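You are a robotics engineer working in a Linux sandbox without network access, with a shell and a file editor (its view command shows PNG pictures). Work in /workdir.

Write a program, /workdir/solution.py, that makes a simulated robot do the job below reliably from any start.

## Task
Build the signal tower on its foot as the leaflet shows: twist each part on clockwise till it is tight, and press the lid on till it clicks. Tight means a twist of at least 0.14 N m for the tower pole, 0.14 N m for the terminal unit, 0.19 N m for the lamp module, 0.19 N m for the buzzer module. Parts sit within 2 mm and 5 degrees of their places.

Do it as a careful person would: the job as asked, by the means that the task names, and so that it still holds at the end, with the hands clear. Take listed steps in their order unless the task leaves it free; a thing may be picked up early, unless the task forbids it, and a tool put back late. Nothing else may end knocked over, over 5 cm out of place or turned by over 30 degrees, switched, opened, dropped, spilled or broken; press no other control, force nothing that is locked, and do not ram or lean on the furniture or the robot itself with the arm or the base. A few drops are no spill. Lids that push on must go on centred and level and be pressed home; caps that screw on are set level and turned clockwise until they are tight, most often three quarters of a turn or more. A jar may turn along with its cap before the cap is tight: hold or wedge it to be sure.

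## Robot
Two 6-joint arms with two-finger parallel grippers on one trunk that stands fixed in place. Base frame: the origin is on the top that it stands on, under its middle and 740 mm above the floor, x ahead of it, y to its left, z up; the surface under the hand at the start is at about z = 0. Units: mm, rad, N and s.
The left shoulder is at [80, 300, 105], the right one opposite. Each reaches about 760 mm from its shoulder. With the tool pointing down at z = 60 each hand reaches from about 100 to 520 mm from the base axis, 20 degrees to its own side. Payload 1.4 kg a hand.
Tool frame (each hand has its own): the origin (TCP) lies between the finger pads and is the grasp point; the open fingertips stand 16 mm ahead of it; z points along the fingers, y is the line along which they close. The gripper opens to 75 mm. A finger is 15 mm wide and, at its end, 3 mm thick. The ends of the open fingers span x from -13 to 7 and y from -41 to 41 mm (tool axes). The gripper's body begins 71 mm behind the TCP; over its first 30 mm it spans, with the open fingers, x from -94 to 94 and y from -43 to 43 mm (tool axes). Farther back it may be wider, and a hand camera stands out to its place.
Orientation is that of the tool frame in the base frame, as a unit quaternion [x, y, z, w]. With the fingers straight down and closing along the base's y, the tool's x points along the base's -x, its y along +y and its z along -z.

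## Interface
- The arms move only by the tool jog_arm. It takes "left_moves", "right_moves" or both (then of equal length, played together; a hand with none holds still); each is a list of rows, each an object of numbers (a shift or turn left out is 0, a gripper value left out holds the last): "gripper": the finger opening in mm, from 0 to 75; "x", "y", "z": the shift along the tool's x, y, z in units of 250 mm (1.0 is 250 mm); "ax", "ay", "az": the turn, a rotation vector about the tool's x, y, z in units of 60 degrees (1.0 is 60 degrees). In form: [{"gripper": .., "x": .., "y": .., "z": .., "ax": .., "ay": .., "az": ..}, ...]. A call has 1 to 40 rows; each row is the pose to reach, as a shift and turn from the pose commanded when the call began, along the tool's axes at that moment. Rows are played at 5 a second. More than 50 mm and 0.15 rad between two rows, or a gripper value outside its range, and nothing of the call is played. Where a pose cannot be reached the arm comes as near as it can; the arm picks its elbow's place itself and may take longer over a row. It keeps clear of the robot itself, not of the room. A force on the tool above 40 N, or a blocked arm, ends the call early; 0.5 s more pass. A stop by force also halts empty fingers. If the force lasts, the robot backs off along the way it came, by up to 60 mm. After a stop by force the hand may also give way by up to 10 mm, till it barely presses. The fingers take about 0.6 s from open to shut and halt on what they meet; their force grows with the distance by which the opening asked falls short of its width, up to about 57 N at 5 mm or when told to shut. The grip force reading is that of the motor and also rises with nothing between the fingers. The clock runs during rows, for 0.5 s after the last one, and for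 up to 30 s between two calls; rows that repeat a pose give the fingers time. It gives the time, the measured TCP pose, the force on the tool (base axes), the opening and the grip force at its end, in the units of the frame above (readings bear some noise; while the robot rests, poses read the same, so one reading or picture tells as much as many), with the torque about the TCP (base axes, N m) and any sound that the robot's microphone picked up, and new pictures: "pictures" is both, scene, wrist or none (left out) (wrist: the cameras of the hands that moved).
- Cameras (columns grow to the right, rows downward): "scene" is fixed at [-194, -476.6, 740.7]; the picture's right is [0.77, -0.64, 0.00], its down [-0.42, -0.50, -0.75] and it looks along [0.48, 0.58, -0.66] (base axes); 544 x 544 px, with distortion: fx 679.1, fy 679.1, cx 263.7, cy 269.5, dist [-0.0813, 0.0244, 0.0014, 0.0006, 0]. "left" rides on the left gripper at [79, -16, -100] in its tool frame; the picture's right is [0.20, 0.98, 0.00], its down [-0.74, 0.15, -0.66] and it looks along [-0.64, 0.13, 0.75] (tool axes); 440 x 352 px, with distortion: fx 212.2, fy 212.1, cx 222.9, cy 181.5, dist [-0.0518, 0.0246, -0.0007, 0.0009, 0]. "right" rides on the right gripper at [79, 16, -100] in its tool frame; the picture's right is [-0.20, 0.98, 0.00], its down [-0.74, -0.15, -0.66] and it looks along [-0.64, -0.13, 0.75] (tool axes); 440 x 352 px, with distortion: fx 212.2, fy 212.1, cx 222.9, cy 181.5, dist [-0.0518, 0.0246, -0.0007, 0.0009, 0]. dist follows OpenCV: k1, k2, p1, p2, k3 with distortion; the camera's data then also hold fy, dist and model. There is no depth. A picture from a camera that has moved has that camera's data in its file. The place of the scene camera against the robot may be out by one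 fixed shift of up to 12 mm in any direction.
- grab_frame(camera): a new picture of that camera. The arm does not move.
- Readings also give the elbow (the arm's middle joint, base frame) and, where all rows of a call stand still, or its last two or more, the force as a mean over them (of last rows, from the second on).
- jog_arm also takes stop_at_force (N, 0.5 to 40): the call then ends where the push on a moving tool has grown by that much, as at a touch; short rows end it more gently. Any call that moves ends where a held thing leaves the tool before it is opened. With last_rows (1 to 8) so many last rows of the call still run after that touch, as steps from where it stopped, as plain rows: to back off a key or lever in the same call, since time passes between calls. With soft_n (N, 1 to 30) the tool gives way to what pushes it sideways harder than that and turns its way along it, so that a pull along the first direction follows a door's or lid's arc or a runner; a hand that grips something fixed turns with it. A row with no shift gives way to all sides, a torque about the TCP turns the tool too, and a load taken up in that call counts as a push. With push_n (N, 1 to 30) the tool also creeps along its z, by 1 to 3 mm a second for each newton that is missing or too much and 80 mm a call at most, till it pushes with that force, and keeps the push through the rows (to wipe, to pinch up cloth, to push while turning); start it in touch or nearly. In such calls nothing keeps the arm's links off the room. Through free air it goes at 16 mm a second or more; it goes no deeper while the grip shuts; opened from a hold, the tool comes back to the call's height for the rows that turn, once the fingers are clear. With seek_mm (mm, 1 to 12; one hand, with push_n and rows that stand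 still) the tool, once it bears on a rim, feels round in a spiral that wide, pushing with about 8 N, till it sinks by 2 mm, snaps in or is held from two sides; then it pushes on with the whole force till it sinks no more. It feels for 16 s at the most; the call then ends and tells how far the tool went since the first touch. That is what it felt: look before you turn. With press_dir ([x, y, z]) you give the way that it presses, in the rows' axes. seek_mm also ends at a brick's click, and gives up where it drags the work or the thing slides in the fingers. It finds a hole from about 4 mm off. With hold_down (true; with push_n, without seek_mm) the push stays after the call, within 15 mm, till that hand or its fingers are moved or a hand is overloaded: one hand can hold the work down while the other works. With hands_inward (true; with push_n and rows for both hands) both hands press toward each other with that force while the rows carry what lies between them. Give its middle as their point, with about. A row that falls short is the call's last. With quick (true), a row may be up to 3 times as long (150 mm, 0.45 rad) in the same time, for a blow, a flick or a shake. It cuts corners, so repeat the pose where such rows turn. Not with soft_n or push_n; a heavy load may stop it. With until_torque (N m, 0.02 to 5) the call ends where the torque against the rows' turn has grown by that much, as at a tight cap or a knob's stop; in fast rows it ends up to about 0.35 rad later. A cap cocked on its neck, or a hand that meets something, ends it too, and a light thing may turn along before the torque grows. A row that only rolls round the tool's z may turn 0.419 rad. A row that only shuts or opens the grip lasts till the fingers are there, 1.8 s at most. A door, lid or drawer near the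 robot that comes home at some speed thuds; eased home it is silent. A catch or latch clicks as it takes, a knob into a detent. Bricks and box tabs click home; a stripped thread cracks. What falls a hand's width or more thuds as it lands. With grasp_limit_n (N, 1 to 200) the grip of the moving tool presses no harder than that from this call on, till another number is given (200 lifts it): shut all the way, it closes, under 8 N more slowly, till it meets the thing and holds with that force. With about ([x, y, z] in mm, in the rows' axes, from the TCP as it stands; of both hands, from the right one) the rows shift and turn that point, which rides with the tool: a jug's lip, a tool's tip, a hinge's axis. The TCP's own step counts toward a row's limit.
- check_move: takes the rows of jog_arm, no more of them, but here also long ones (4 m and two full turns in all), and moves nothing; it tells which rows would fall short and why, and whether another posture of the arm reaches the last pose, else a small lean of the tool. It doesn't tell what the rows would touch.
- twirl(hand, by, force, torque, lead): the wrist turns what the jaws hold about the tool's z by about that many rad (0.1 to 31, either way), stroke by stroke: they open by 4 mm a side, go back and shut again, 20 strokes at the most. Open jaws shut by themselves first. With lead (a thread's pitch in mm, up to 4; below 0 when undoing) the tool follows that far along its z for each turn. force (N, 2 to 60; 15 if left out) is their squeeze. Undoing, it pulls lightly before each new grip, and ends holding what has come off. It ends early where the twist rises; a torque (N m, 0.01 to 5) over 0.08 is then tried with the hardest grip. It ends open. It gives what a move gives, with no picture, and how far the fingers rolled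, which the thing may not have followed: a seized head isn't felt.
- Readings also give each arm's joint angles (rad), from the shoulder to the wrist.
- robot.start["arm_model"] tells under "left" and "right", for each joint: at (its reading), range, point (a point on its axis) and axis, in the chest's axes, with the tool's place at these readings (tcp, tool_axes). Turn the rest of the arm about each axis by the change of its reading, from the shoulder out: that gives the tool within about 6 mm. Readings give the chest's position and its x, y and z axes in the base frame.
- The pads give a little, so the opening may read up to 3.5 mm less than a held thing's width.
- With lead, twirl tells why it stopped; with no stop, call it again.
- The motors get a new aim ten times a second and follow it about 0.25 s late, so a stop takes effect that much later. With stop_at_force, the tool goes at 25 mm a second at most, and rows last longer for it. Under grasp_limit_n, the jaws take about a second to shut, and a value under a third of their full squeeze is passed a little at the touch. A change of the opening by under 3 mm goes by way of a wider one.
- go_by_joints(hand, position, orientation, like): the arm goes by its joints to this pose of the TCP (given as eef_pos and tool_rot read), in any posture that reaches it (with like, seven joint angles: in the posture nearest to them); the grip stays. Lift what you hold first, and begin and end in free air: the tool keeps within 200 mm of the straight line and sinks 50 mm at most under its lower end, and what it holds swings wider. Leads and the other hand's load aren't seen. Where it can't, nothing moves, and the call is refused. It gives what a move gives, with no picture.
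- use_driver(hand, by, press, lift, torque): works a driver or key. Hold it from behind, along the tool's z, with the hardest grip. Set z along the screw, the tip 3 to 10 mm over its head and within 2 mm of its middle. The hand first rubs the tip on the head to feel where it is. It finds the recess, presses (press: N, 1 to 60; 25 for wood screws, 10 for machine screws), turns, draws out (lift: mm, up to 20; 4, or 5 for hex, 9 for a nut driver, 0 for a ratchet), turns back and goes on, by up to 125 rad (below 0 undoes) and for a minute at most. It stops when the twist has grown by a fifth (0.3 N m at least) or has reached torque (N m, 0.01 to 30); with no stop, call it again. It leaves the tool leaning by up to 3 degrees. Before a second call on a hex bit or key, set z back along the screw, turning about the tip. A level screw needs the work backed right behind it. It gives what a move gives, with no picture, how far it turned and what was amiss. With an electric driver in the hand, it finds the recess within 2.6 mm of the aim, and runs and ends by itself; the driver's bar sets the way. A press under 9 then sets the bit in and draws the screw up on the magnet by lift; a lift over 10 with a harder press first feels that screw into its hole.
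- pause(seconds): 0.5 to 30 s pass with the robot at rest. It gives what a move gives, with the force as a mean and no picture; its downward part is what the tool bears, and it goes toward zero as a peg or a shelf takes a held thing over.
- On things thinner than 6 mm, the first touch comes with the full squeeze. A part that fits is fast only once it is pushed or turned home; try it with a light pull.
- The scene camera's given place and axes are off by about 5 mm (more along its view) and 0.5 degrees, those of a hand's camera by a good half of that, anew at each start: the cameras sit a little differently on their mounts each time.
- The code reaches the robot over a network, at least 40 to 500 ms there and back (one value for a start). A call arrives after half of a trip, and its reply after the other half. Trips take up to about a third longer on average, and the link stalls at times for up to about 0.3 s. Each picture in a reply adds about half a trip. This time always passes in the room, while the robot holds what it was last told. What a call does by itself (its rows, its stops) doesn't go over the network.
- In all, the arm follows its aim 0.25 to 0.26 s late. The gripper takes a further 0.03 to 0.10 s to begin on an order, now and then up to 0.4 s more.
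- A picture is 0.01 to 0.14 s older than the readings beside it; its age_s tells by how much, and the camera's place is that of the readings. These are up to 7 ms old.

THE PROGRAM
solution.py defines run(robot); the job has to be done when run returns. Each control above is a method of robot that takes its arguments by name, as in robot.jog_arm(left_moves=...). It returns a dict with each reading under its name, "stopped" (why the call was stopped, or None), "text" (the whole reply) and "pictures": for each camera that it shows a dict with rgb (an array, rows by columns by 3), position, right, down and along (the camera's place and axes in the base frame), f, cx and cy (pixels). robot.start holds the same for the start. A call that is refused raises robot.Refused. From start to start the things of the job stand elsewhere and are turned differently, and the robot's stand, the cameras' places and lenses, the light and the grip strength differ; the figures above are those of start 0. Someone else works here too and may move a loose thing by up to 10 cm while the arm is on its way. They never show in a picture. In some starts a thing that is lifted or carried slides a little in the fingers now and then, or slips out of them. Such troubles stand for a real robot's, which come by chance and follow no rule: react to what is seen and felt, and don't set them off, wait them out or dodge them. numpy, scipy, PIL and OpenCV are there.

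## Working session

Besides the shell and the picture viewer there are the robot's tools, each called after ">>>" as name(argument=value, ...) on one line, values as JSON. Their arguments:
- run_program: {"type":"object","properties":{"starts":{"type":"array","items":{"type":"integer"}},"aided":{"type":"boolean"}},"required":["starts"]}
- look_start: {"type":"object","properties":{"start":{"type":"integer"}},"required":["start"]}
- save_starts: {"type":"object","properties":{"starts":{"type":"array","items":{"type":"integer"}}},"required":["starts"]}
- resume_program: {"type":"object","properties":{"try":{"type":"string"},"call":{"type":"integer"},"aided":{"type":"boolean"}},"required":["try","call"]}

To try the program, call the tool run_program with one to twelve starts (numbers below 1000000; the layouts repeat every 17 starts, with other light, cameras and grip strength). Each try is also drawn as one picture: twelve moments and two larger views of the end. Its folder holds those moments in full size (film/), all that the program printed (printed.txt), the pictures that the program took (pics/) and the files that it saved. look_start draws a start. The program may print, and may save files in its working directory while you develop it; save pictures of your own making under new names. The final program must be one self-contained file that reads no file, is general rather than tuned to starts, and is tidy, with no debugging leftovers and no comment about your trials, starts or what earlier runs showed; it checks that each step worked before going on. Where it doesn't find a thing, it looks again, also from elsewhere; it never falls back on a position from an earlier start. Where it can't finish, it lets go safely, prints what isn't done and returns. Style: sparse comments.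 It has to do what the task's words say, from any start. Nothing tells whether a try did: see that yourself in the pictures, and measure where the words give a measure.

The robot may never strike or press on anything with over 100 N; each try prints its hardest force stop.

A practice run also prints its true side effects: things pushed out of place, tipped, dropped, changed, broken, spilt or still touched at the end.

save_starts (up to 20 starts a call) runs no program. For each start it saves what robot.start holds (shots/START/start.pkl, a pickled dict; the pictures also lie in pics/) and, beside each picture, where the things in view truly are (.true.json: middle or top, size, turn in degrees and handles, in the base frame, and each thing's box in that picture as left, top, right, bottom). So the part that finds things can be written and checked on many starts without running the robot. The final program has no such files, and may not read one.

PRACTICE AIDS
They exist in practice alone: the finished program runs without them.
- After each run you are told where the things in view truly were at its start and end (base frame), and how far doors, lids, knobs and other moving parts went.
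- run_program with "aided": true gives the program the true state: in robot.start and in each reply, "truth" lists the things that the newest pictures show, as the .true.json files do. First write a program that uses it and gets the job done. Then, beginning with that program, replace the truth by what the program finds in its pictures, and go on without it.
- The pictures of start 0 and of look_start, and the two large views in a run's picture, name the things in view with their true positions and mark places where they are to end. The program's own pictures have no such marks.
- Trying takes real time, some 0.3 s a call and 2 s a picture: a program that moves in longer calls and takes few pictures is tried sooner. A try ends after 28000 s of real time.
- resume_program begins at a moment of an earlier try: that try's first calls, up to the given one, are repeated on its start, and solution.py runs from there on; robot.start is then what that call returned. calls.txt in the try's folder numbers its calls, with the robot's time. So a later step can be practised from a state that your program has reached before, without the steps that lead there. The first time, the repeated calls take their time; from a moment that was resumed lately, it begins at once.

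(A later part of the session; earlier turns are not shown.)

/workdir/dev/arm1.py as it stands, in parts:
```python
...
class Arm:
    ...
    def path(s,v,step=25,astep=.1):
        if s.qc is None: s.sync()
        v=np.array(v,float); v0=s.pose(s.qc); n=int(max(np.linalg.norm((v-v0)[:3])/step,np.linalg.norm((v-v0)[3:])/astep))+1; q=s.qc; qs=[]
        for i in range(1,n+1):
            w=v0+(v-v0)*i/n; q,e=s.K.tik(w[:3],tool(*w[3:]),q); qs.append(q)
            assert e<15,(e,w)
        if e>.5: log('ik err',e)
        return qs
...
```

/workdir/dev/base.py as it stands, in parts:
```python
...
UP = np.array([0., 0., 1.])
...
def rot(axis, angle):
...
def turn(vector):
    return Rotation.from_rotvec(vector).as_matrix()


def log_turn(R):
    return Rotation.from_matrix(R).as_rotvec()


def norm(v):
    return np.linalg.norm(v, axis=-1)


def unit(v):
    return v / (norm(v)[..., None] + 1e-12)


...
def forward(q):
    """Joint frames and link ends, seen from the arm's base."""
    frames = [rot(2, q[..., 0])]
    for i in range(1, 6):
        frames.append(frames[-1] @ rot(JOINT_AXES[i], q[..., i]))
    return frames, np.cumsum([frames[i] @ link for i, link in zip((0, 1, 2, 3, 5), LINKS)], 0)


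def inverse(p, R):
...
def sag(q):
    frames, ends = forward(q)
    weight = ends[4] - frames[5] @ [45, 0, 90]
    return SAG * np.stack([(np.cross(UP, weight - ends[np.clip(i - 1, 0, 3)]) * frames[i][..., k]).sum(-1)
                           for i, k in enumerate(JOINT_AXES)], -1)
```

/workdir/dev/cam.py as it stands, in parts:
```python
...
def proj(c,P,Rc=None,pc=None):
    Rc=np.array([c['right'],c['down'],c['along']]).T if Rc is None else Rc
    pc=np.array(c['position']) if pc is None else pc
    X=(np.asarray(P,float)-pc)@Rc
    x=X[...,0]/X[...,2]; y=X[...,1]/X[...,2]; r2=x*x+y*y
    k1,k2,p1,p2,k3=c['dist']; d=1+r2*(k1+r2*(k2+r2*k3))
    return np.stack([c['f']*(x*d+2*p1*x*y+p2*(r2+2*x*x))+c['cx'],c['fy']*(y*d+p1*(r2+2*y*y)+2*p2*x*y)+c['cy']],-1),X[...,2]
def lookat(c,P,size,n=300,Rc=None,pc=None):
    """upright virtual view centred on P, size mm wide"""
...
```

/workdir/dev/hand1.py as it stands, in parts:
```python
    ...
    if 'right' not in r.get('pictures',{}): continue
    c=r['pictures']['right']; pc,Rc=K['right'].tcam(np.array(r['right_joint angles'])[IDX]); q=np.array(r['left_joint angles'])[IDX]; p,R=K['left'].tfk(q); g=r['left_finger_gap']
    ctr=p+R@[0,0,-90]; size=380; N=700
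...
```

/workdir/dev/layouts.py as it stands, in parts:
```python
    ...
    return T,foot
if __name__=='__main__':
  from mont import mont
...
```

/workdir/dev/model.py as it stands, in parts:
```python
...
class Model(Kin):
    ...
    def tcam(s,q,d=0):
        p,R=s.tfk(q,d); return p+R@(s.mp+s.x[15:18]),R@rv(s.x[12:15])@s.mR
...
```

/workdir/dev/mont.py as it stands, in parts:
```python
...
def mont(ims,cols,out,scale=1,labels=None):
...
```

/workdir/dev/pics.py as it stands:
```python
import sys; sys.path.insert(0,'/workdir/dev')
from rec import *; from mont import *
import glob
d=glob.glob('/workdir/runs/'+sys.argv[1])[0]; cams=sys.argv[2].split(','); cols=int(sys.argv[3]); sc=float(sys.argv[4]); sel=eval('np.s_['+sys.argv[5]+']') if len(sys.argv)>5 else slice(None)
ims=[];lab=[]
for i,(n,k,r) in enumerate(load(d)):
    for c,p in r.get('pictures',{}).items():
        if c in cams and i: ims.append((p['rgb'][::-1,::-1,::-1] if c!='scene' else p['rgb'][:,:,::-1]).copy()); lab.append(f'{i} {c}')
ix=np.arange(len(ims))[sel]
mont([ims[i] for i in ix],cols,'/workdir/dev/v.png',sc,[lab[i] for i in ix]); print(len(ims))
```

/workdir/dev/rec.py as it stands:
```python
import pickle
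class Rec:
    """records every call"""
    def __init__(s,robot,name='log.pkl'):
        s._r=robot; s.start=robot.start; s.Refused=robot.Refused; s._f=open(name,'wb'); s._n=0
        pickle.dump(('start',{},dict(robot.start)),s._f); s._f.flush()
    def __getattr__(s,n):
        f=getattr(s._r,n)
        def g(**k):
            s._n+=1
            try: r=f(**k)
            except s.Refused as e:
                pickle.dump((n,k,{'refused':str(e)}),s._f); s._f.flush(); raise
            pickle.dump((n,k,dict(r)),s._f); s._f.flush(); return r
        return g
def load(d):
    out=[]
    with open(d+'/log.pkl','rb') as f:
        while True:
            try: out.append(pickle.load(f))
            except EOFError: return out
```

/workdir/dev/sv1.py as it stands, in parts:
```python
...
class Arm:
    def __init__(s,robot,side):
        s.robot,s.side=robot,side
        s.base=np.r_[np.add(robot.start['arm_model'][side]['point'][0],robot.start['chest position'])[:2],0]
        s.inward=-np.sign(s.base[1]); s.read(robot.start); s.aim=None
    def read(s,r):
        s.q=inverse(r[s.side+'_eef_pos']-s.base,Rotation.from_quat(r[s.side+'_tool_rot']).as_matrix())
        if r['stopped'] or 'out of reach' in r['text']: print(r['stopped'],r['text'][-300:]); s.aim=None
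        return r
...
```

>>> run_program(starts=[29,30,31,32,33], aided=true)

```text
start 29: the program ran to its end; ended at 53 s after 20 calls; force stops 0; side effects: none; picture: runs/022_start29/film.png
truly, at the start (base frame, mm): tower pole middle [326.0, 55.0, 30.0], turned 169.0 degrees; terminal unit middle [269.0, 1.0, 21.0], turned -92.0 degrees; lamp module middle [422.0, -160.0, 21.0], turned -55.0 degrees; lamp module middle [314.0, 345.0, 21.0], turned -124.0 degrees; lamp module middle [281.0, -108.0, 21.0], turned -172.0 degrees; buzzer module middle [397.0, 126.0, 21.0], turned 138.0 degrees; tower lid middle [368.0, -19.0, 8.0], turned -24.0 degrees; small maze ring middle [456.0, -311.0, 9.0], turned -30.0 degrees; brass nut middle [445.0, -450.0, 8.0], turned -90.0 degrees; clear cover middle [295.0, -430.0, 22.0], turned -70.0 degrees; cover rest middle [295.0, -430.0, 6.0], turned -90.0 degrees; leaflet middle [569.0, 120.0, 133.0], turned -90.0 degrees; ring binder middle [530.0, 620.0, 159.0], turned -90.0 degrees; leaflet middle [591.0, -680.0, 133.0], turned -90.0 degrees
truly, at the end (base frame, mm): tower pole middle [326.0, 55.0, 30.0], turned 169.0 degrees; terminal unit middle [269.0, 1.0, 21.0], turned -92.0 degrees; lamp module middle [422.0, -160.0, 21.0], turned -55.0 degrees; lamp module middle [314.0, 345.0, 21.0], turned -124.0 degrees; lamp module middle [281.0, -108.0, 21.0], turned -172.0 degrees; buzzer module middle [397.0, 126.0, 21.0], turned 138.0 degrees; tower lid middle [368.0, -19.0, 8.0], turned -24.0 degrees; clear cover middle [295.0, -430.0, 22.0], turned -70.0 degrees; cover rest middle [295.0, -430.0, 6.0], turned -90.0 degrees; small maze ring middle [456.0, -311.0, 9.0], turned -30.0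 degrees; brass nut middle [445.0, -450.0, 8.0], turned -90.0 degrees; leaflet middle [569.0, 120.0, 133.0], turned -90.0 degrees; ring binder middle [530.0, 620.0, 159.0], turned -90.0 degrees

start 30: the program ran to its end; ended at 47 s after 20 calls; force stops 0; side effects: none; picture: runs/022_start30/film.png
truly, at the start (base frame, mm): tower pole middle [256.0, -258.0, 30.0], turned 128.0 degrees; terminal unit middle [393.0, 217.0, 21.0], turned 178.0 degrees; lamp module middle [381.0, 127.0, 21.0], turned 115.0 degrees; lamp module middle [127.0, 171.0, 21.0], turned 93.0 degrees; lamp module middle [278.0, -73.0, 21.0], turned 179.0 degrees; buzzer module middle [276.0, 176.0, 21.0], turned -126.0 degrees; tower lid middle [405.0, -157.0, 8.0], turned 73.0 degrees; small maze ring middle [456.0, -411.0, 9.0], turned -30.0 degrees; ring binder middle [530.0, 520.0, 159.0], turned -90.0 degrees; clear cover middle [295.0, -530.0, 22.0], turned -70.0 degrees; cover rest middle [295.0, -530.0, 6.0], turned -90.0 degrees; brass nut middle [445.0, -550.0, 8.0], turned -90.0 degrees; leaflet middle [564.0, 7.0, 133.0], turned -88.0 degrees
truly, at the end (base frame, mm): tower pole middle [256.0, -258.0, 30.0], turned 128.0 degrees; terminal unit middle [393.0, 217.0, 21.0], turned 178.0 degrees; lamp module middle [381.0, 127.0, 21.0], turned 115.0 degrees; lamp module middle [127.0, 171.0, 21.0], turned 93.0 degrees; lamp module middle [278.0, -73.0, 21.0], turned 179.0 degrees; buzzer module middle [276.0, 176.0, 21.0], turned -126.0 degrees; tower lid middle [405.0, -157.0, 8.0], turned 73.0 degrees; clear cover middle [295.0, -530.0, 22.0], turned -70.0 degrees; cover rest middle [295.0, -530.0, 6.0], turned -90.0 degrees; small maze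 ring middle [456.0, -411.0, 9.0], turned -30.0 degrees; brass nut middle [445.0, -550.0, 8.0], turned -90.0 degrees; ring binder middle [530.0, 520.0, 159.0], turned -90.0 degrees; leaflet middle [564.0, 7.0, 133.0], turned -88.0 degrees

start 31: the program ran to its end; ended at 45 s after 20 calls; force stops 0; side effects: none; picture: runs/022_start31/film.png
truly, at the start (base frame, mm): tower pole middle [363.0, -127.0, 30.0], turned -150.0 degrees; terminal unit middle [390.0, 366.0, 21.0], turned -40.0 degrees; lamp module middle [228.0, -30.0, 21.0], turned 115.0 degrees; lamp module middle [154.0, 209.0, 21.0], turned -171.0 degrees; lamp module middle [287.0, -205.0, 21.0], turned -155.0 degrees; buzzer module middle [366.0, 186.0, 21.0], turned 161.0 degrees; tower lid middle [370.0, -10.0, 8.0], turned 137.0 degrees; small maze ring middle [456.0, -361.0, 9.0], turned -30.0 degrees; clear cover middle [295.0, -480.0, 22.0], turned -70.0 degrees; brass nut middle [445.0, -500.0, 8.0], turned -90.0 degrees; cover rest middle [295.0, -480.0, 6.0], turned -90.0 degrees; leaflet middle [581.0, 68.0, 133.0], turned -91.0 degrees; ring binder middle [530.0, 570.0, 159.0], turned -90.0 degrees
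truly, at the end (base frame, mm): tower pole middle [363.0, -127.0, 30.0], turned -150.0 degrees; terminal unit middle [390.0, 366.0, 21.0], turned -40.0 degrees; lamp module middle [228.0, -30.0, 21.0], turned 115.0 degrees; lamp module middle [154.0, 209.0, 21.0], turned -171.0 degrees; lamp module middle [287.0, -205.0, 21.0], turned -155.0 degrees; buzzer module middle [366.0, 186.0, 21.0], turned 161.0 degrees; tower lid middle [370.0, -10.0, 8.0], turned 137.0 degrees; clear cover middle [295.0, -480.0, 22.0], turned -70.0 degrees; cover rest middle [295.0, -480.0, 6.0], turned -90.0 degrees; small maze ring middle [456.0, -361.0, 9.0], turned -30.0 degrees; brass nut middle [445.0, -500.0, 8.0], turned -90.0 degrees; ring binder middle [530.0, 570.0, 159.0], turned -90.0 degrees; leaflet middle [581.0, 68.0, 133.0], turned -91.0 degrees

start 32: the program ran to its end; ended at 43 s after 20 calls; force stops 0; side effects: none; picture: runs/022_start32/film.png
truly, at the start (base frame, mm): tower pole middle [225.0, -207.0, 30.0], turned 63.0 degrees; terminal unit middle [391.0, -9.0, 21.0], turned -109.0 degrees; lamp module middle [288.0, -70.0, 21.0], turned -156.0 degrees; lamp module middle [335.0, 154.0, 21.0], turned 4.0 degrees; lamp module middle [145.0, 91.0, 21.0], turned 12.0 degrees; buzzer module middle [156.0, -10.0, 21.0], turned -73.0 degrees; tower lid middle [338.0, 231.0, 8.0], turned -1.0 degrees; small maze ring middle [456.0, -411.0, 9.0], turned -30.0 degrees; ring binder middle [530.0, 520.0, 159.0], turned -90.0 degrees; clear cover middle [295.0, -530.0, 22.0], turned -70.0 degrees; cover rest middle [295.0, -530.0, 6.0], turned -90.0 degrees; brass nut middle [445.0, -550.0, 8.0], turned -90.0 degrees; leaflet middle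 [576.0, 35.0, 133.0], turned -92.0 degrees
truly, at the end (base frame, mm): tower pole middle [225.0, -207.0, 30.0], turned 63.0 degrees; terminal unit middle [391.0, -9.0, 21.0], turned -109.0 degrees; lamp module middle [288.0, -70.0, 21.0], turned -156.0 degrees; lamp module middle [335.0, 154.0, 21.0], turned 4.0 degrees; lamp module middle [145.0, 91.0, 21.0], turned 12.0 degrees; buzzer module middle [156.0, -10.0, 21.0], turned -73.0 degrees; tower lid middle [338.0, 231.0, 8.0], turned -1.0 degrees; clear cover middle [295.0, -530.0, 22.0], turned -70.0 degrees; cover rest middle [295.0, -530.0, 6.0], turned -90.0 degrees; small maze ring middle [456.0, -411.0, 9.0], turned -30.0 degrees; brass nut middle [445.0, -550.0, 8.0], turned -90.0 degrees; ring binder middle [530.0, 520.0, 159.0], turned -90.0 degrees; leaflet middle [576.0, 35.0, 133.0], turned -92.0 degrees

start 33: the program ran to its end; ended at 48 s after 20 calls; force stops 0; side effects: none; picture: runs/022_start33/film.png
truly, at the start (base frame, mm): tower pole middle [309.0, 271.0, 30.0], turned -173.0 degrees; terminal unit middle [404.0, 271.0, 21.0], turned 64.0 degrees; lamp module middle [208.0, -62.0, 21.0], turned 54.0 degrees; lamp module middle [169.0, 83.0, 21.0], turned -54.0 degrees; buzzer module middle [382.0, 13.0, 21.0], turned -17.0 degrees; tower lid middle [306.0, -26.0, 8.0], turned -171.0 degrees; small maze ring middle [456.0, -311.0, 9.0], turned -30.0 degrees; leaflet middle [578.0, 209.0, 133.0], turned -91.0 degrees; brass nut middle [445.0, -450.0, 8.0], turned -90.0 degrees; clear cover middle [295.0, -430.0, 22.0], turned -70.0 degrees; cover rest middle [295.0, -430.0, 6.0], turned -90.0 degrees; ring binder middle [530.0, 620.0, 159.0],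 turned -90.0 degrees; leaflet middle [591.0, -680.0, 133.0], turned -90.0 degrees
truly, at the end (base frame, mm): tower pole middle [309.0, 271.0, 30.0], turned -173.0 degrees; terminal unit middle [404.0, 271.0, 21.0], turned 64.0 degrees; lamp module middle [208.0, -62.0, 21.0], turned 54.0 degrees; lamp module middle [169.0, 83.0, 21.0], turned -54.0 degrees; lamp module middle [265.0, -182.0, 21.0], turned -160.0 degrees; buzzer module middle [382.0, 13.0, 21.0], turned -17.0 degrees; tower lid middle [306.0, -26.0, 8.0], turned -171.0 degrees; clear cover middle [295.0, -430.0, 22.0], turned -70.0 degrees; cover rest middle [295.0, -430.0, 6.0], turned -90.0 degrees; small maze ring middle [456.0, -311.0, 9.0], turned -30.0 degrees; brass nut middle [445.0, -450.0, 8.0], turned -90.0 degrees; leaflet middle [578.0, 209.0, 133.0], turned -91.0 degrees; ring binder middle [530.0, 620.0, 159.0], turned -90.0 degrees
```

```bash
cd /workdir; ls runs | tail -8; cat runs/021*/printed.txt | sort | uniq -c | head; rm -f dev/v.png; python3 dev/pics.py '021_start25' left,right 4 .95
```

```text
021_start26
021_start27
021_start28
022_start29
022_start30
022_start31
022_start32
022_start33
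14
```

View /workdir/dev/v.png

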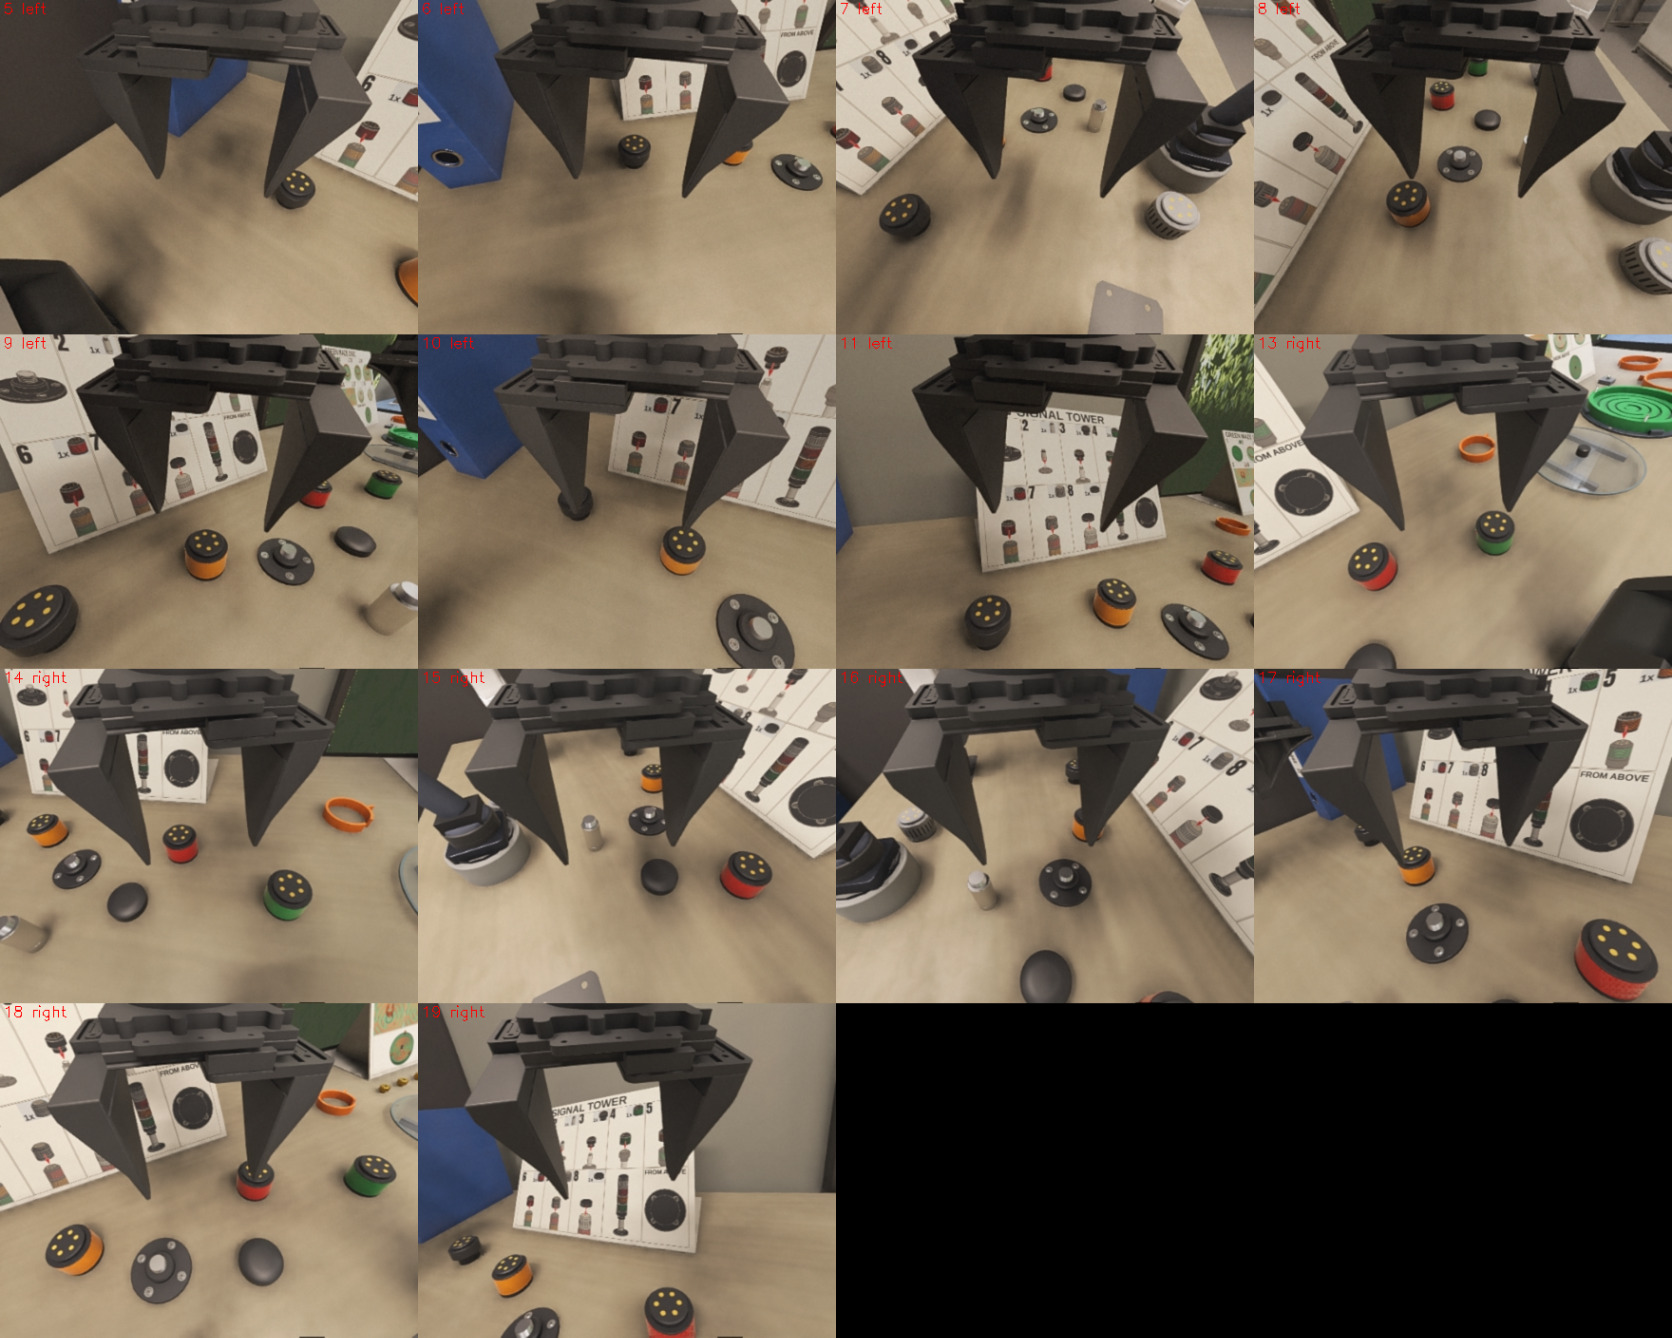

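```bash
cd /workdir; cat > dev/close1.py <<'E'
import sys; sys.path.insert(0,'/workdir/dev')
from model import *; from rec import *; from cam import *; from mont import *
IDX=[0,1,3,4,5,6]; S=pickle.load(open('/workdir/shots/0/start.pkl','rb')); K={}
for h in('left','right'):
    K[h]=Model(S['arm_model'][h],np.array([0,0,105.])); K[h].x,K[h].mp,K[h].mR=pickle.load(open('/workdir/dev/cal0.pkl','rb'))[h]
C={}
for d in ('007','011','013','014','015','017'):
  for n,k,r in load(f'/workdir/runs/{d}_start0')[1:]:
    for h,c in r.get('pictures',{}).items():
        if h=='scene' or h+'_joint angles' not in r: continue
        pc,Rc=K[h].tcam(np.array(r[h+'_joint angles'])[IDX])
        for t in r.get('truth',[])+[dict(name='foot',centre=[300.3,120.2,12])]:
            X=np.array(t['centre']); uv,z=proj(c,X,Rc,pc)
            if 50<z<190 and 60<uv[0]<380 and 40<uv[1]<230 and t['name'] in('foot','tower pole','terminal unit','lamp module','buzzer module','tower lid'):
                C.setdefault(t['name'],[]).append((np.degrees(np.arcsin((pc-X)[2]/np.linalg.norm(pc-X))),(255*(lookat(c,X,84,280,Rc,pc)/255.)**.7).astype('u1')))
ims=[];lab=[]
for n,l in C.items():
    l.sort(key=lambda x:x[0])
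    for i in np.linspace(0,len(l)-1,5).round().astype(int): ims.append(l[i][1]); lab.append(f'{n} {l[i][0]:.0f}')
mont(ims,5,'/workdir/dev/v.png',1,lab)
E
rm -f dev/v.png; python3 dev/close1.py
```

```text
(no output)
```

View /workdir/dev/v.png

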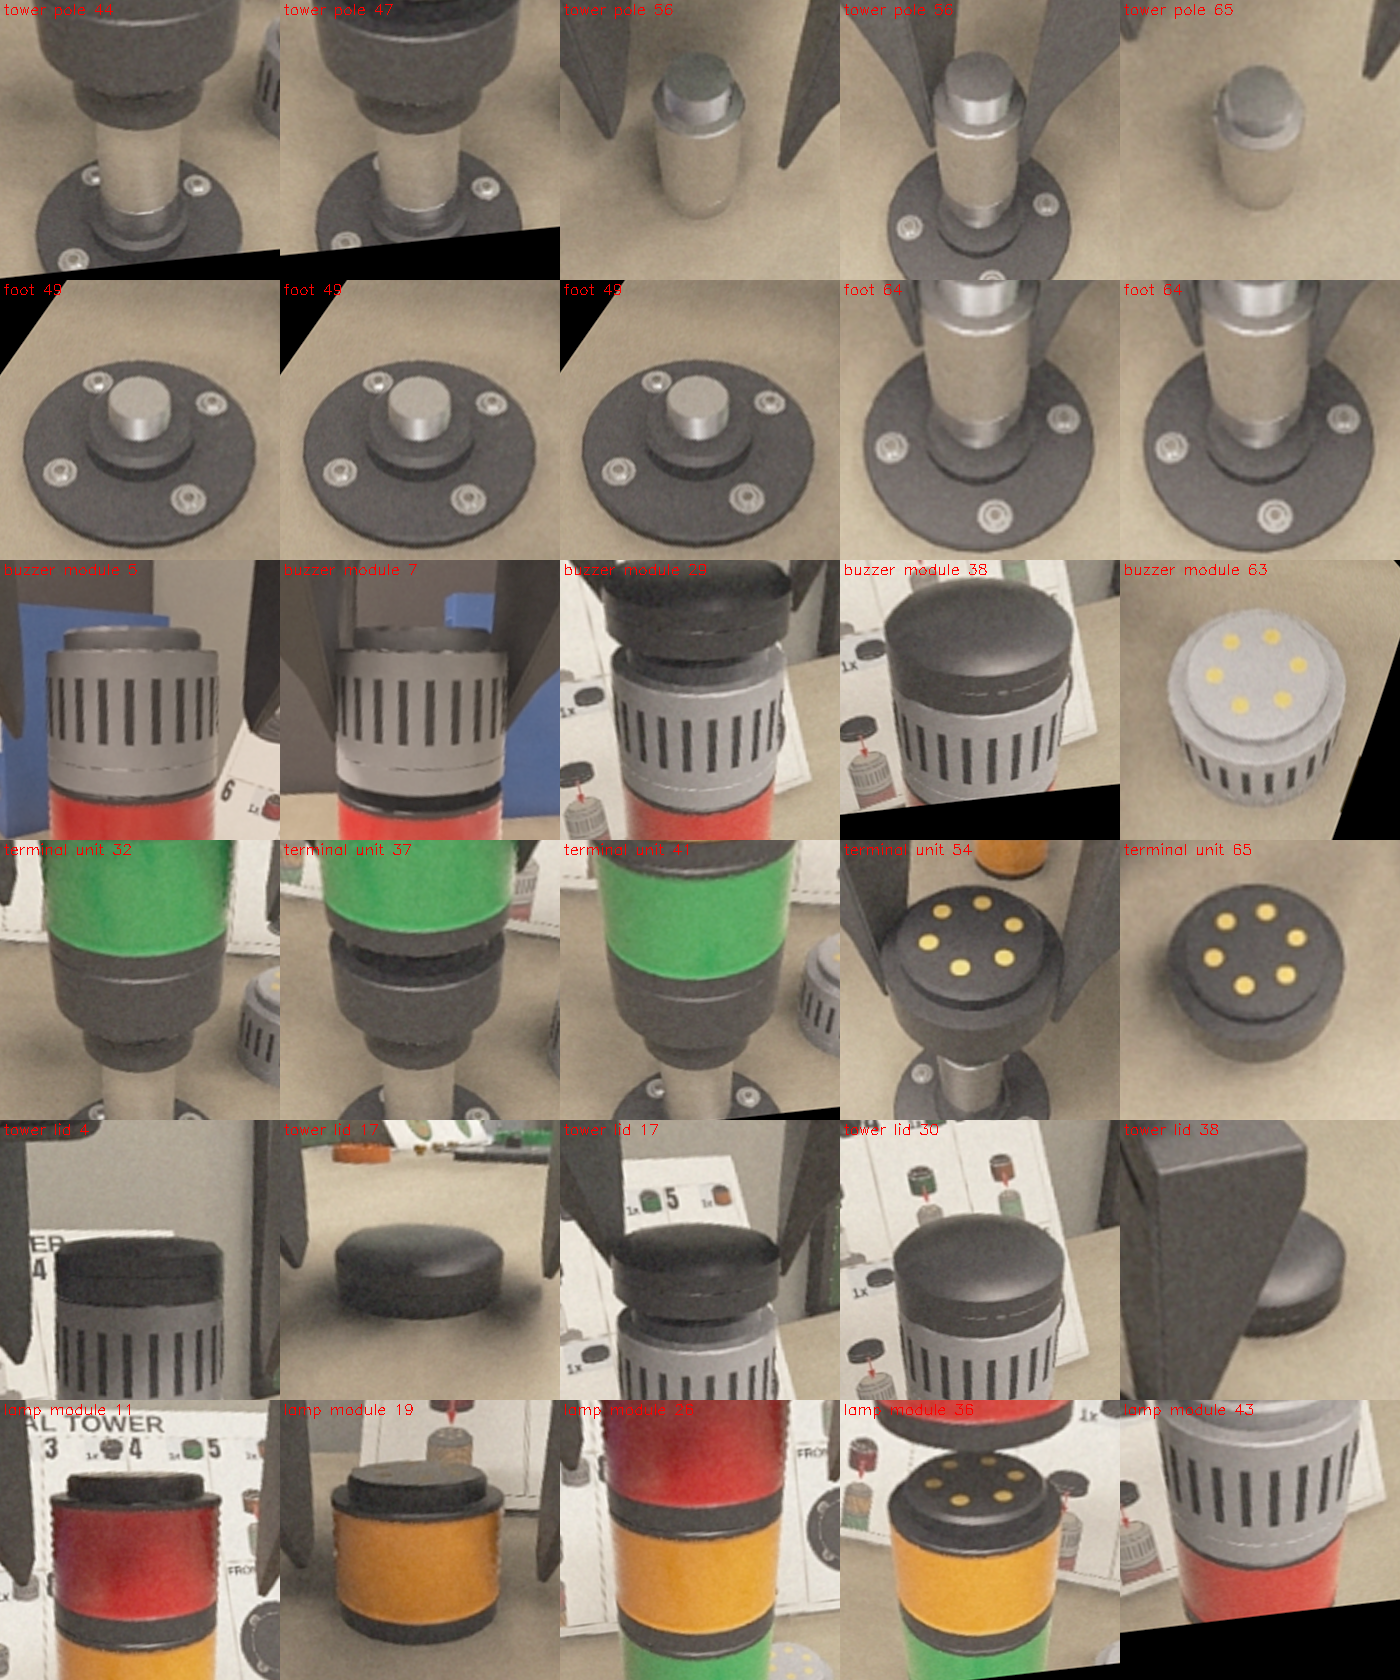

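```bash
cd /workdir; cat > dev/see.py <<'E'
from base import *


# Every thing is a stack of cylinders: radius, bottom, top, material.
def lamp(colour):
    return [(25, 0, 5.5, 'dark'), (25, 5.5, 33, colour), (25, 33, 36, 'dark'), (20.3, 36, 42, 'dark')]


SHAPES = {
    'foot': [(36.7, 0, 3, 'dark'), (16, 3, 14, 'dark'), (8.5, 14, 22, 'steel')],
    'pole': [(12.5, 0, 50, 'mirror'), (8.5, 50, 59, 'steel')],
    'terminal unit': [(16, 0, 15, 'dark'), (25, 15, 36, 'dark'), (20.3, 36, 42, 'dark')],
    'green lamp': lamp('green'),
    'amber lamp': lamp('amber'),
    'red lamp': lamp('red'),
    'buzzer': [(25, 0, 36, 'grey'), (20.3, 36, 42, 'grey')],
    'lid': [(25, 0, 11.5, 'dark'), (17, 11.5, 14.5, None)],
}
MATERIALS = ('dark', 'green', 'amber', 'red', 'grey', 'steel', 'mirror')
FINGER = np.array([[7, 0, 16], [-13, 0, 16], [7, 3, 16], [-13, 3, 16], [9, 0, -62], [9, 24, -62], [-105, 0, -62], [-105, 24, -62]])


def ramp(x, zero, one):
    return np.clip((x - zero) / (one - zero), 0, 1)


def likeness(colour):
    """How much log colours, taken relative to the table's, look like each material."""
    r, g, b = np.moveaxis(colour, -1, 0)
    light = (r + g + b) / 3
    plain = ramp(abs(r - g + .08), .4, .2)
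    grey = plain * ramp(b - r, .06, .18) * ramp(b - r, .9, .6) * ramp(light, -1., -.6)
    return np.stack([plain * ramp(light, -.35, -.7),
                     ramp(g - r, .2, .45) * ramp(g - b, .1, .3),
                     ramp(g - b, .25, .5) * ramp(r - g, .1, .25) * ramp(r - g, 1., .8),
                     ramp(r - g, .45, .7) * ramp(g - b, .4, .2),
                     grey, np.maximum(grey, .4 * plain), plain * ramp(light, -1.3, -.8)], -1)


class Thing:
    def __init__(self, shape, origin, axis=UP):
        self.shape, self.origin, self.axis = shape, np.array(origin, float), np.array(axis, float)
        self.height = shape[-1][2]
        self.radius = max(ring[0] for ring in shape)

    def shifted(self, shift):
        return Thing(self.shape, self.origin + shift, self.axis)

    def middle(self):
        return self.origin + self.axis * self.height / 2

    def hides(self, points, eye):
        start, ray = points - self.origin, eye - points
        z, dz = start @ self.axis, ray @ self.axis + 1e-9
        start, ray = start - np.outer(z, self.axis), ray - np.outer(dz, self.axis)
        r, low, high = np.array([ring[:3] for ring in self.shape], float).T[..., None]
        enter, leave = np.sort(np.clip([(low - z) / dz, (high - z) / dz], 0, 1), 0)
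        t = np.clip(-(start * ray).sum(1) / ((ray * ray).sum(1) + 1e-9), enter, leave)
        return ((leave > enter) & (norm(start + t[..., None] * ray) < r)).any(0)

    def outline(self, eye, step=3.):
        """Visible edge points, with their tangents, the way to the inside and its material."""
        front = eye - self.origin
        front -= self.axis * (front @ self.axis)
        distance, front = norm(front), unit(front)
        side = np.cross(self.axis, front)
        edges = []
        for k,(r, low, high, material) in enumerate(self.shape):
            if material is None:
                continue
            count = int(2 * np.pi * r / step)
            angle = np.arange(count) * 2 * np.pi / count
            graze = np.arccos(min(r / distance, 1))
            heights = np.arange(low + step / 2, high - 1, step)
            for j,(a, z, inward) in enumerate(((angle, low, 1), (angle, high, -1), (graze, heights, 0), (-graze, heights, 0))):
                a, z = np.broadcast_arrays(a, z)
                out = np.outer(np.cos(a), front) + np.outer(np.sin(a), side)
                edges.append((self.origin + r * out + np.outer(z, self.axis), out,
                              np.cross(self.axis, out) if inward else np.tile(self.axis, (len(a), 1)),
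                              inward * self.axis - .3 * out, np.full(len(a), MATERIALS.index(material)), np.full(len(a),4*k+j)))
        points, out, tangent, inward, material, ident = map(np.concatenate, zip(*edges))
        seen = ~self.hides(points + .3 * out + .2 * unit(eye - points), eye)
        return points[seen], tangent[seen], inward[seen], material[seen], ident[seen]


class Picture:
    def __init__(self, arm, data):
        self.arm, self.q, self.gap, self.lens = arm, arm.q, arm.gap, data
        self.jitter = np.zeros(6)
        self.eye, self.axes = arm.camera(self.q)
        p, R = arm.tool(self.q)
        self.blocked = np.zeros(data['rgb'].shape[:2], np.uint8)
        body = [[x, y, z] for x in (-105, 12) for y in (-62, 62) for z in (-58, -90)]
        finger = FINGER + [0, self.gap / 2, 0]
        for solid in (body, finger, finger * [1, -1, 1]):
            cv2.fillConvexPoly(self.blocked, cv2.convexHull(self.project(solid @ R.T + p).astype(np.int32)), 1)
        self.blocked = cv2.dilate(self.blocked, np.ones((9, 9), np.uint8))

    def project(self, points):
        X = (points - self.eye) @ self.axes
        x, y = np.moveaxis(np.clip(X[..., :2] / np.maximum(X[..., 2:], 1), -2, 2), -1, 0)
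        k1, k2, p1, p2, k3 = self.lens['dist']
        r2 = x * x + y * y
        scale = 1 + r2 * (k1 + r2 * (k2 + r2 * k3))
        return np.stack([self.lens['f'] * (x * scale + 2 * p1 * x * y + p2 * (r2 + 2 * x * x)) + self.lens['cx'],
                         self.lens['fy'] * (y * scale + 2 * p2 * x * y + p1 * (r2 + 2 * y * y)) + self.lens['cy']], -1)

    def in_view(self, points):
        uv = self.project(points)
        size = np.array(self.blocked.shape[::-1])
        u, v = np.moveaxis(np.clip(uv, 0, size - 1).astype(int), -1, 0)
        p, R = self.arm.tool(self.q)
        local = (points - p) @ R
        between = (abs(local[..., 1]) < self.gap / 2 + 4) & (local[..., 2] > -45) & (norm(local) < 70)
        return ((uv > 4) & (uv < size - 5)).all(-1) & (between | (self.blocked[v, u] == 0))

    def sample(self, uv):
        grid = uv.reshape(len(uv), -1, 2).astype(np.float32)
        image = self.lens['rgb'].astype(np.float32)
        return cv2.remap(image, grid, None, cv2.INTER_LINEAR, borderMode=cv2.BORDER_REPLICATE).reshape(uv.shape[:-1] + (3,))

    def colour(self, uv):
        return np.log(self.sample(uv) + 12) - self.arm.table_colour

    def edges(self, thing, others=(), step=3.):
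        points, tangent, inward, material, ident = thing.outline(self.eye, step)
        seen = self.in_view(points)
        for other in others:
            seen &= ~other.hides(points, self.eye)
        points, tangent, inward, material = points[seen], tangent[seen], inward[seen], material[seen]
        self.ident=ident[seen]
        uv = self.project(points)
        normal = unit((self.project(points + tangent) - uv) @ rot(2, np.pi / 2)[:2, :2])
        normal *= -np.sign(((self.project(points + inward) - uv) * normal).sum(1))[:, None]
        return points, normal, material, seen.mean()

    def match(self, thing, reach, depth=0., others=()):
        """Slides a thing's outline across and along the line of sight; gives the best score and place."""
        points, normal, material, share = self.edges(thing, others, 5.)
        if share < .45 or len(points)<12:
            return None, thing
        ray = thing.middle() - self.eye
        across = unit(np.cross(ray, self.axes[:, 1]))
        basis = np.array([across, unit(np.cross(ray, across)), unit(ray)])
        pixel = norm(ray) / self.lens['f']
        steps = (1.4 * pixel, 1.4 * pixel, norm(ray) * pixel / thing.radius)
        spans = [np.arange(-round(r / s), round(r / s) + 1) * s for r, s in zip((reach, reach, depth), steps)]
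        shifts = np.stack(np.meshgrid(*spans), -1).reshape(-1, 3) @ basis
        uv = self.project(points + shifts[:, None])
        scores = self.response(uv, normal, material).mean(1)
        return scores.max(), thing.shifted(shifts[scores.argmax()])

    def response(self, uv, normal, material):
        inner, outer = self.colour(uv - 1.4 * normal), self.colour(uv + 1.4 * normal)
        contrast = norm(inner - outer) + 1.5 * norm(np.diff(inner - outer, axis=-1))
        return contrast ** 2 / (contrast ** 2 + .09) * likeness(inner)[..., np.arange(len(material)), material]

    def measure(self, thing, others=(), spread=(3., 3., 3., .03, .03, .03)):
        """Fits the outline to the edges. Gives the fitted thing, and equations L x = b for a further shift and turn."""
        moved = np.zeros(6)
        offsets = np.arange(-3.5, 3.6, .5)
        for window in (1.6, 1.2, 1.):
            points, normal, material, _ = self.edges(thing, others)
            if len(points) < 15:
                return None
            uv = self.project(points)[:, None] + offsets[:, None] * normal[:, None]
            profile = self.sample(uv)
            slope = norm(profile[:, 2:] - profile[:, :-2])
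            inside = likeness(self.colour(uv[:, 1:-1] - 1.5 * normal[:, None]))[np.arange(len(uv)), :, material]
            peaks = (slope[:, 1:-1] >= slope[:, 2:]) & (slope[:, 1:-1] > slope[:, :-2])
            merit = peaks * (np.sqrt(slope) * (.1 + inside) * np.exp(-.5 * (offsets[1:-1] / window) ** 2))[:, 1:-1]
            rows, k = np.arange(len(uv)), merit.argmax(1) + 1
            before, peak, after = slope[rows, k - 1], slope[rows, k], slope[rows, k + 1]
            error = offsets[k + 1] + .25 * (after - before) / np.maximum(2 * peak - before - after, 1e-3)
            trust = peaks.any(1) * peak ** 2 / (peak ** 2 + 18 ** 2) * (.1 + inside[rows, k])
            J = np.stack([((self.project(points + d) - self.project(points - d)) * normal).sum(1) / 2 for d in np.eye(3)], 1)
            J = np.c_[J, np.cross(points - thing.origin, J), np.ones(len(J))]
            prior = 1 / np.r_[spread, .25] ** 2
            step = np.zeros(7)
            for scale in (1.5, .8, .5, .5):
                weight = trust / (1 + ((error - J @ step) / scale) ** 2) ** 2
                weight *= 12 / .3 ** 2 / max(weight.sum(), 25)
                H, g = J.T * weight @ J, J.T * weight @ error
                step = np.linalg.solve(H + np.diag(prior), g - prior * np.r_[moved, 0])
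            moved += step[:6]
            thing = Thing(thing.shape, thing.origin + step[:3], turn(step[3:6]) @ thing.axis)
        self.dbg=(points,normal,error-J[:,:6]@step[:6],trust,self.ident,weight)
        H[6, 6] += prior[6]
        g = g[:6] - H[:6, 6] * g[6] / H[6, 6]
        H = H[:6, :6] - np.outer(H[:6, 6], H[:6, 6]) / H[6, 6]
        L = np.linalg.cholesky(H + 1e-6 * np.eye(6)).T
        return thing, L, np.linalg.solve(L.T, g - H @ step[:6])


class Sighting:
    """What one picture tells of a thing's pose, kept in the camera's frame."""

    def __init__(self, picture, thing, measured):
        fitted, L, self.target = measured
        self.picture, self.thing = picture, thing
        self.origin, self.axis = (fitted.origin - picture.eye) @ picture.axes, fitted.axis @ picture.axes
        self.L = L @ np.kron(np.eye(2), picture.axes)

    def residual(self, eye, axes, origin):
        origin = ((origin - eye)[..., None, :] @ axes)[..., 0, :]
        return np.concatenate([origin - self.origin, np.cross(self.axis, self.thing.axis @ axes)], -1) @ self.L.T - self.target


# Spread of an arm's errors: joint zeros, base turn and shift, camera turn and shift.
ERROR_SPREAD = np.array([.008, .012, .012, .04, .04, .04, .006, .015, .006, 10, 4, 6, .006, .006, .006, 3, 3, 3])
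JITTER = .0015


def calibrate(arms, sightings):
    """Finds the arms' errors and the things' places together, by robust Gauss-Newton steps."""
    pictures = list(dict.fromkeys(s.picture for s in sightings))
    things = list(dict.fromkeys(s.thing for s in sightings))
    first_thing = 18 * len(arms) + 6 * len(pictures)
    spread = np.r_[np.tile(ERROR_SPREAD, len(arms)), np.full(6 * len(pictures), JITTER), np.full(2 * len(things), 200)]
    nudges = np.r_[np.zeros((1, 18)), np.diag(ERROR_SPREAD * .01)]
    for scale in (30, 10, 5, 3, 3):
        x = np.concatenate([a.error for a in arms] + [p.jitter for p in pictures] + [np.zeros(2 * len(things))])
        H, g = np.diag(spread ** -2.), -x * spread ** -2.
        cameras = {p: p.arm.camera(p.q + p.jitter, p.arm.error + nudges) for p in pictures}
        for s in sightings:
            eye, axes = cameras[s.picture]
            r = s.residual(eye, axes, s.thing.origin)
            by_arm = (r[1:] - r[0]).T / (ERROR_SPREAD * .01)
            J = np.c_[by_arm, by_arm[:, :6], s.L[:, :3] @ axes[0].T[:, :2]]
            at = np.r_[18 * arms.index(s.picture.arm) + np.arange(18), 18 * len(arms) + 6 * pictures.index(s.picture) + np.arange(6),
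                       first_thing + 2 * things.index(s.thing) + np.arange(2)]
            s.misfit = norm(r[0])
            weight = 1 / (1 + (s.misfit / scale) ** 2)
            H[np.ix_(at, at)] += weight * J.T @ J
            g[at] -= weight * J.T @ r[0]
        step = np.linalg.solve(H, g)
        for arm, d in zip(arms, step[:18 * len(arms)].reshape(-1, 18)):
            arm.error = arm.error + d
        for picture, d in zip(pictures, step[18 * len(arms):first_thing].reshape(-1, 6)):
            picture.jitter = picture.jitter + d
        for thing, d in zip(things, step[first_thing:].reshape(-1, 2)):
            thing.origin[:2] += d
    calibrate.H=H


class Arm0:
    def __init__(self, start, side):
        self.side = side
        self.base = np.r_[np.add(start['arm_model'][side]['point'][0], start['chest position'])[:2], 0]
        self.error = np.zeros(18)
        self.read(start)
        frames, ends = forward(self.q)
        data = start['pictures'][side]
        self.mount = ((data['position'] - self.base - ends[4]) @ frames[5],
                      turn(log_turn(frames[5].T @ np.array([data['right'], data['down'], data['along']]).T)))

    def read(self, r):
        self.q = inverse(r[self.side + '_eef_pos'] - self.base, Rotation.from_quat(r[self.side + '_tool_rot']).as_matrix())
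        self.gap = r[self.side + '_finger_gap']

    def tool(self, q, error=None):
        e = self.error if error is None else error
        frames, ends = forward(q + sag(q) + e[..., :6])
        lean = turn(e[..., 6:9])
        return (lean @ ends[4][..., None])[..., 0] + self.base + e[..., 9:12], lean @ frames[5]

    def camera(self, q, error=None):
        e = self.error if error is None else error
        p, R = self.tool(q, e)
        return p + (R @ (self.mount[0] + e[..., 15:])[..., None])[..., 0], R @ turn(e[..., 12:15]) @ self.mount[1]


GRID = np.stack(np.meshgrid(np.arange(-80, 620, 3.), np.arange(-560, 560, 3.), indexing='ij'), -1)


def table_points(z):
    return np.concatenate([GRID, np.full(GRID.shape[:2] + (1,), z)], -1)


def learn_table_colour(arm, pictures):
    points = table_points(0)[60:150:3, 90:-90:3]
    seen = np.concatenate([p.sample(p.project(points))[p.in_view(points)] for p in pictures])
    arm.table_colour = np.log(np.median(seen, 0) + 12)


def candidates(pictures, material, z, size, count):
    """Places where the pictures agree on a patch of this material at this height."""
    points = table_points(z)
    total, views = np.zeros((2,) + GRID.shape[:2])
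    for picture in pictures:
        weight = picture.in_view(points) * np.minimum(1, 300 / norm(points - picture.eye)) ** 2
        total += weight * likeness(picture.colour(picture.project(points)))[..., MATERIALS.index(material)]
        views += weight
    agreed = total / (views + .2)
    cue = cv2.GaussianBlur(agreed, None, size / 6) - cv2.GaussianBlur(agreed, None, size / 2)
    peaks = (cue == cv2.dilate(cue, np.ones((9, 9)))) & (cue > .03)
    return points[peaks][np.argsort(-cue[peaks])[:count]]
E
cat > dev/off1.py <<'E'
import sys,glob,time; sys.path.insert(0,'/workdir/dev')
from see import *; from rec import load; from mont import mont
np.set_printoptions(suppress=True,precision=2,linewidth=200)
NAME={'tower pole':'pole','terminal unit':'terminal unit','buzzer module':'buzzer','tower lid':'lid'}
def data(d):
    L=load(d); arms=[Arm0(L[0][2],h) for h in('left','right')]; pics=[]; T={}
    for i,(n,k,r) in enumerate(L):
        for t in r.get('truth',[]): T[(t['name'],*np.round(t['centre']))]=t
        for a in arms:
            if i and a.side in r.get('pictures',{}) and a.side+'_eef_pos' in r: a.read(r); pics.append(Picture(a,r['pictures'][a.side]))
    for a in arms: learn_table_colour(a,[p for p in pics if p.arm is a])
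    return arms,pics,list(T.values())
def draw(p,things,sc=2,mask=True):
    im=cv2.resize(p.lens['rgb'][:,:,::-1],None,fx=sc,fy=sc,interpolation=cv2.INTER_CUBIC)
    if mask: cv2.drawContours(im,cv2.findContours(cv2.resize(p.blocked,None,fx=sc,fy=sc),cv2.RETR_LIST,1)[0],-1,(255,0,0))
    for t in things:
        for u in p.project(p.edges(t)[0]): cv2.circle(im,tuple(((u+.5)*sc-.5).round().astype(int)),1 if sc>2 else 0,(0,255,255),-1)
    return im[::-1,::-1].copy()
if __name__=='__main__':
    arms,pics,T=data(glob.glob('/workdir/runs/'+sys.argv[1])[0]); ims=[]
    for p in pics[:12]:
        found=[]
        for c in('green','amber','red'):
            t0=time.time()
            for x in candidates([p],c,19,25,2):
                s,t=p.match(Thing(SHAPES[c+' lamp'],x*[1,1,0]),12,.2*norm(x-p.eye)); print(pics.index(p),c,x,s,t.origin,round(time.time()-t0,2))
                if s and s>.3: found.append(t)
        ims.append(draw(p,found,1))
    mont(ims,4,'/workdir/dev/v.png',1)
E
rm -f dev/v.png; python3 dev/off1.py 021_start25
```

```text
0 amber [298.  82.  19.] 0.18116094 [312.37  60.86 -25.99] 0.05
1 amber [277.  55.  19.] 0.08370369 [244.9   78.31  27.7 ] 0.04
3 amber [283.  64.  19.] 0.35505378 [289.98  60.27  17.16] 0.1
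3 red [ 286. -170.   19.] 0.1836316 [282.94 -97.14  61.76] 0.04
4 green [ 241. -356.   19.] 0.65599513 [ 250.25 -409.38  -13.29] 0.03
4 amber [286.  55.  19.] 0.30770266 [292.53  57.17  15.31] 0.1
4 red [ 289. -191.   19.] 0.56358445 [ 312.29 -216.15   -6.92] 0.04
5 amber [286.  49.  19.] 0.20947832 [318.    41.47 -36.58] 0.07
6 amber [295.  55.  19.] 0.39730525 [324.26  19.68 -28.81] 0.05
6 amber [ 382. -470.   19.] 0.114649475 [ 416.51 -572.98  -21.74] 0.06
6 red [ 298. -200.   19.] 0.49041343 [ 311.54 -245.03  -10.78] 0.03
7 green [ 214. -326.   19.] 0.2587603 [ 237.37 -350.12  -39.95] 0.08
7 amber [ 358. -425.   19.] 0.10596437 [ 351.87 -408.15   21.19] 0.07
7 amber [ 409. -443.   19.] 0.17044798 [ 340.62 -399.97   51.36] 0.08
7 red [ 262. -200.   19.] 0.26028144 [ 287.11 -192.44  -14.74] 0.09
8 green [ 220. -338.   19.] 0.23547347 [ 235.73 -335.47   -8.11] 0.08
8 amber [259.  -2.  19.] 0.5238806 [292.23  60.69 -40.14] 0.07
8 amber [ 430. -464.   19.] 0.120962575 [ 374.6  -430.45   26.24] 0.1
8 red [ 271. -206.   19.] 0.34738168 [ 302.78 -188.01  -28.32] 0.09
9 amber [277.  19.  19.] 0.52955914 [307.96  58.16 -23.51] 0.04
9 red [ 295. -197.   19.] 0.34591803 [ 340.13 -183.47  -39.66] 0.06
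10 amber [289.  28.  19.] 0.34699228 [316.6   76.37 -43.62] 0.05
11 amber [298.  13.  19.] 0.48518217 [324.61  54.97 -29.3 ] 0.07
11 red [ 298. -191.   19.] 0.35235253 [ 328.31 -205.67  -23.82] 0.08
```

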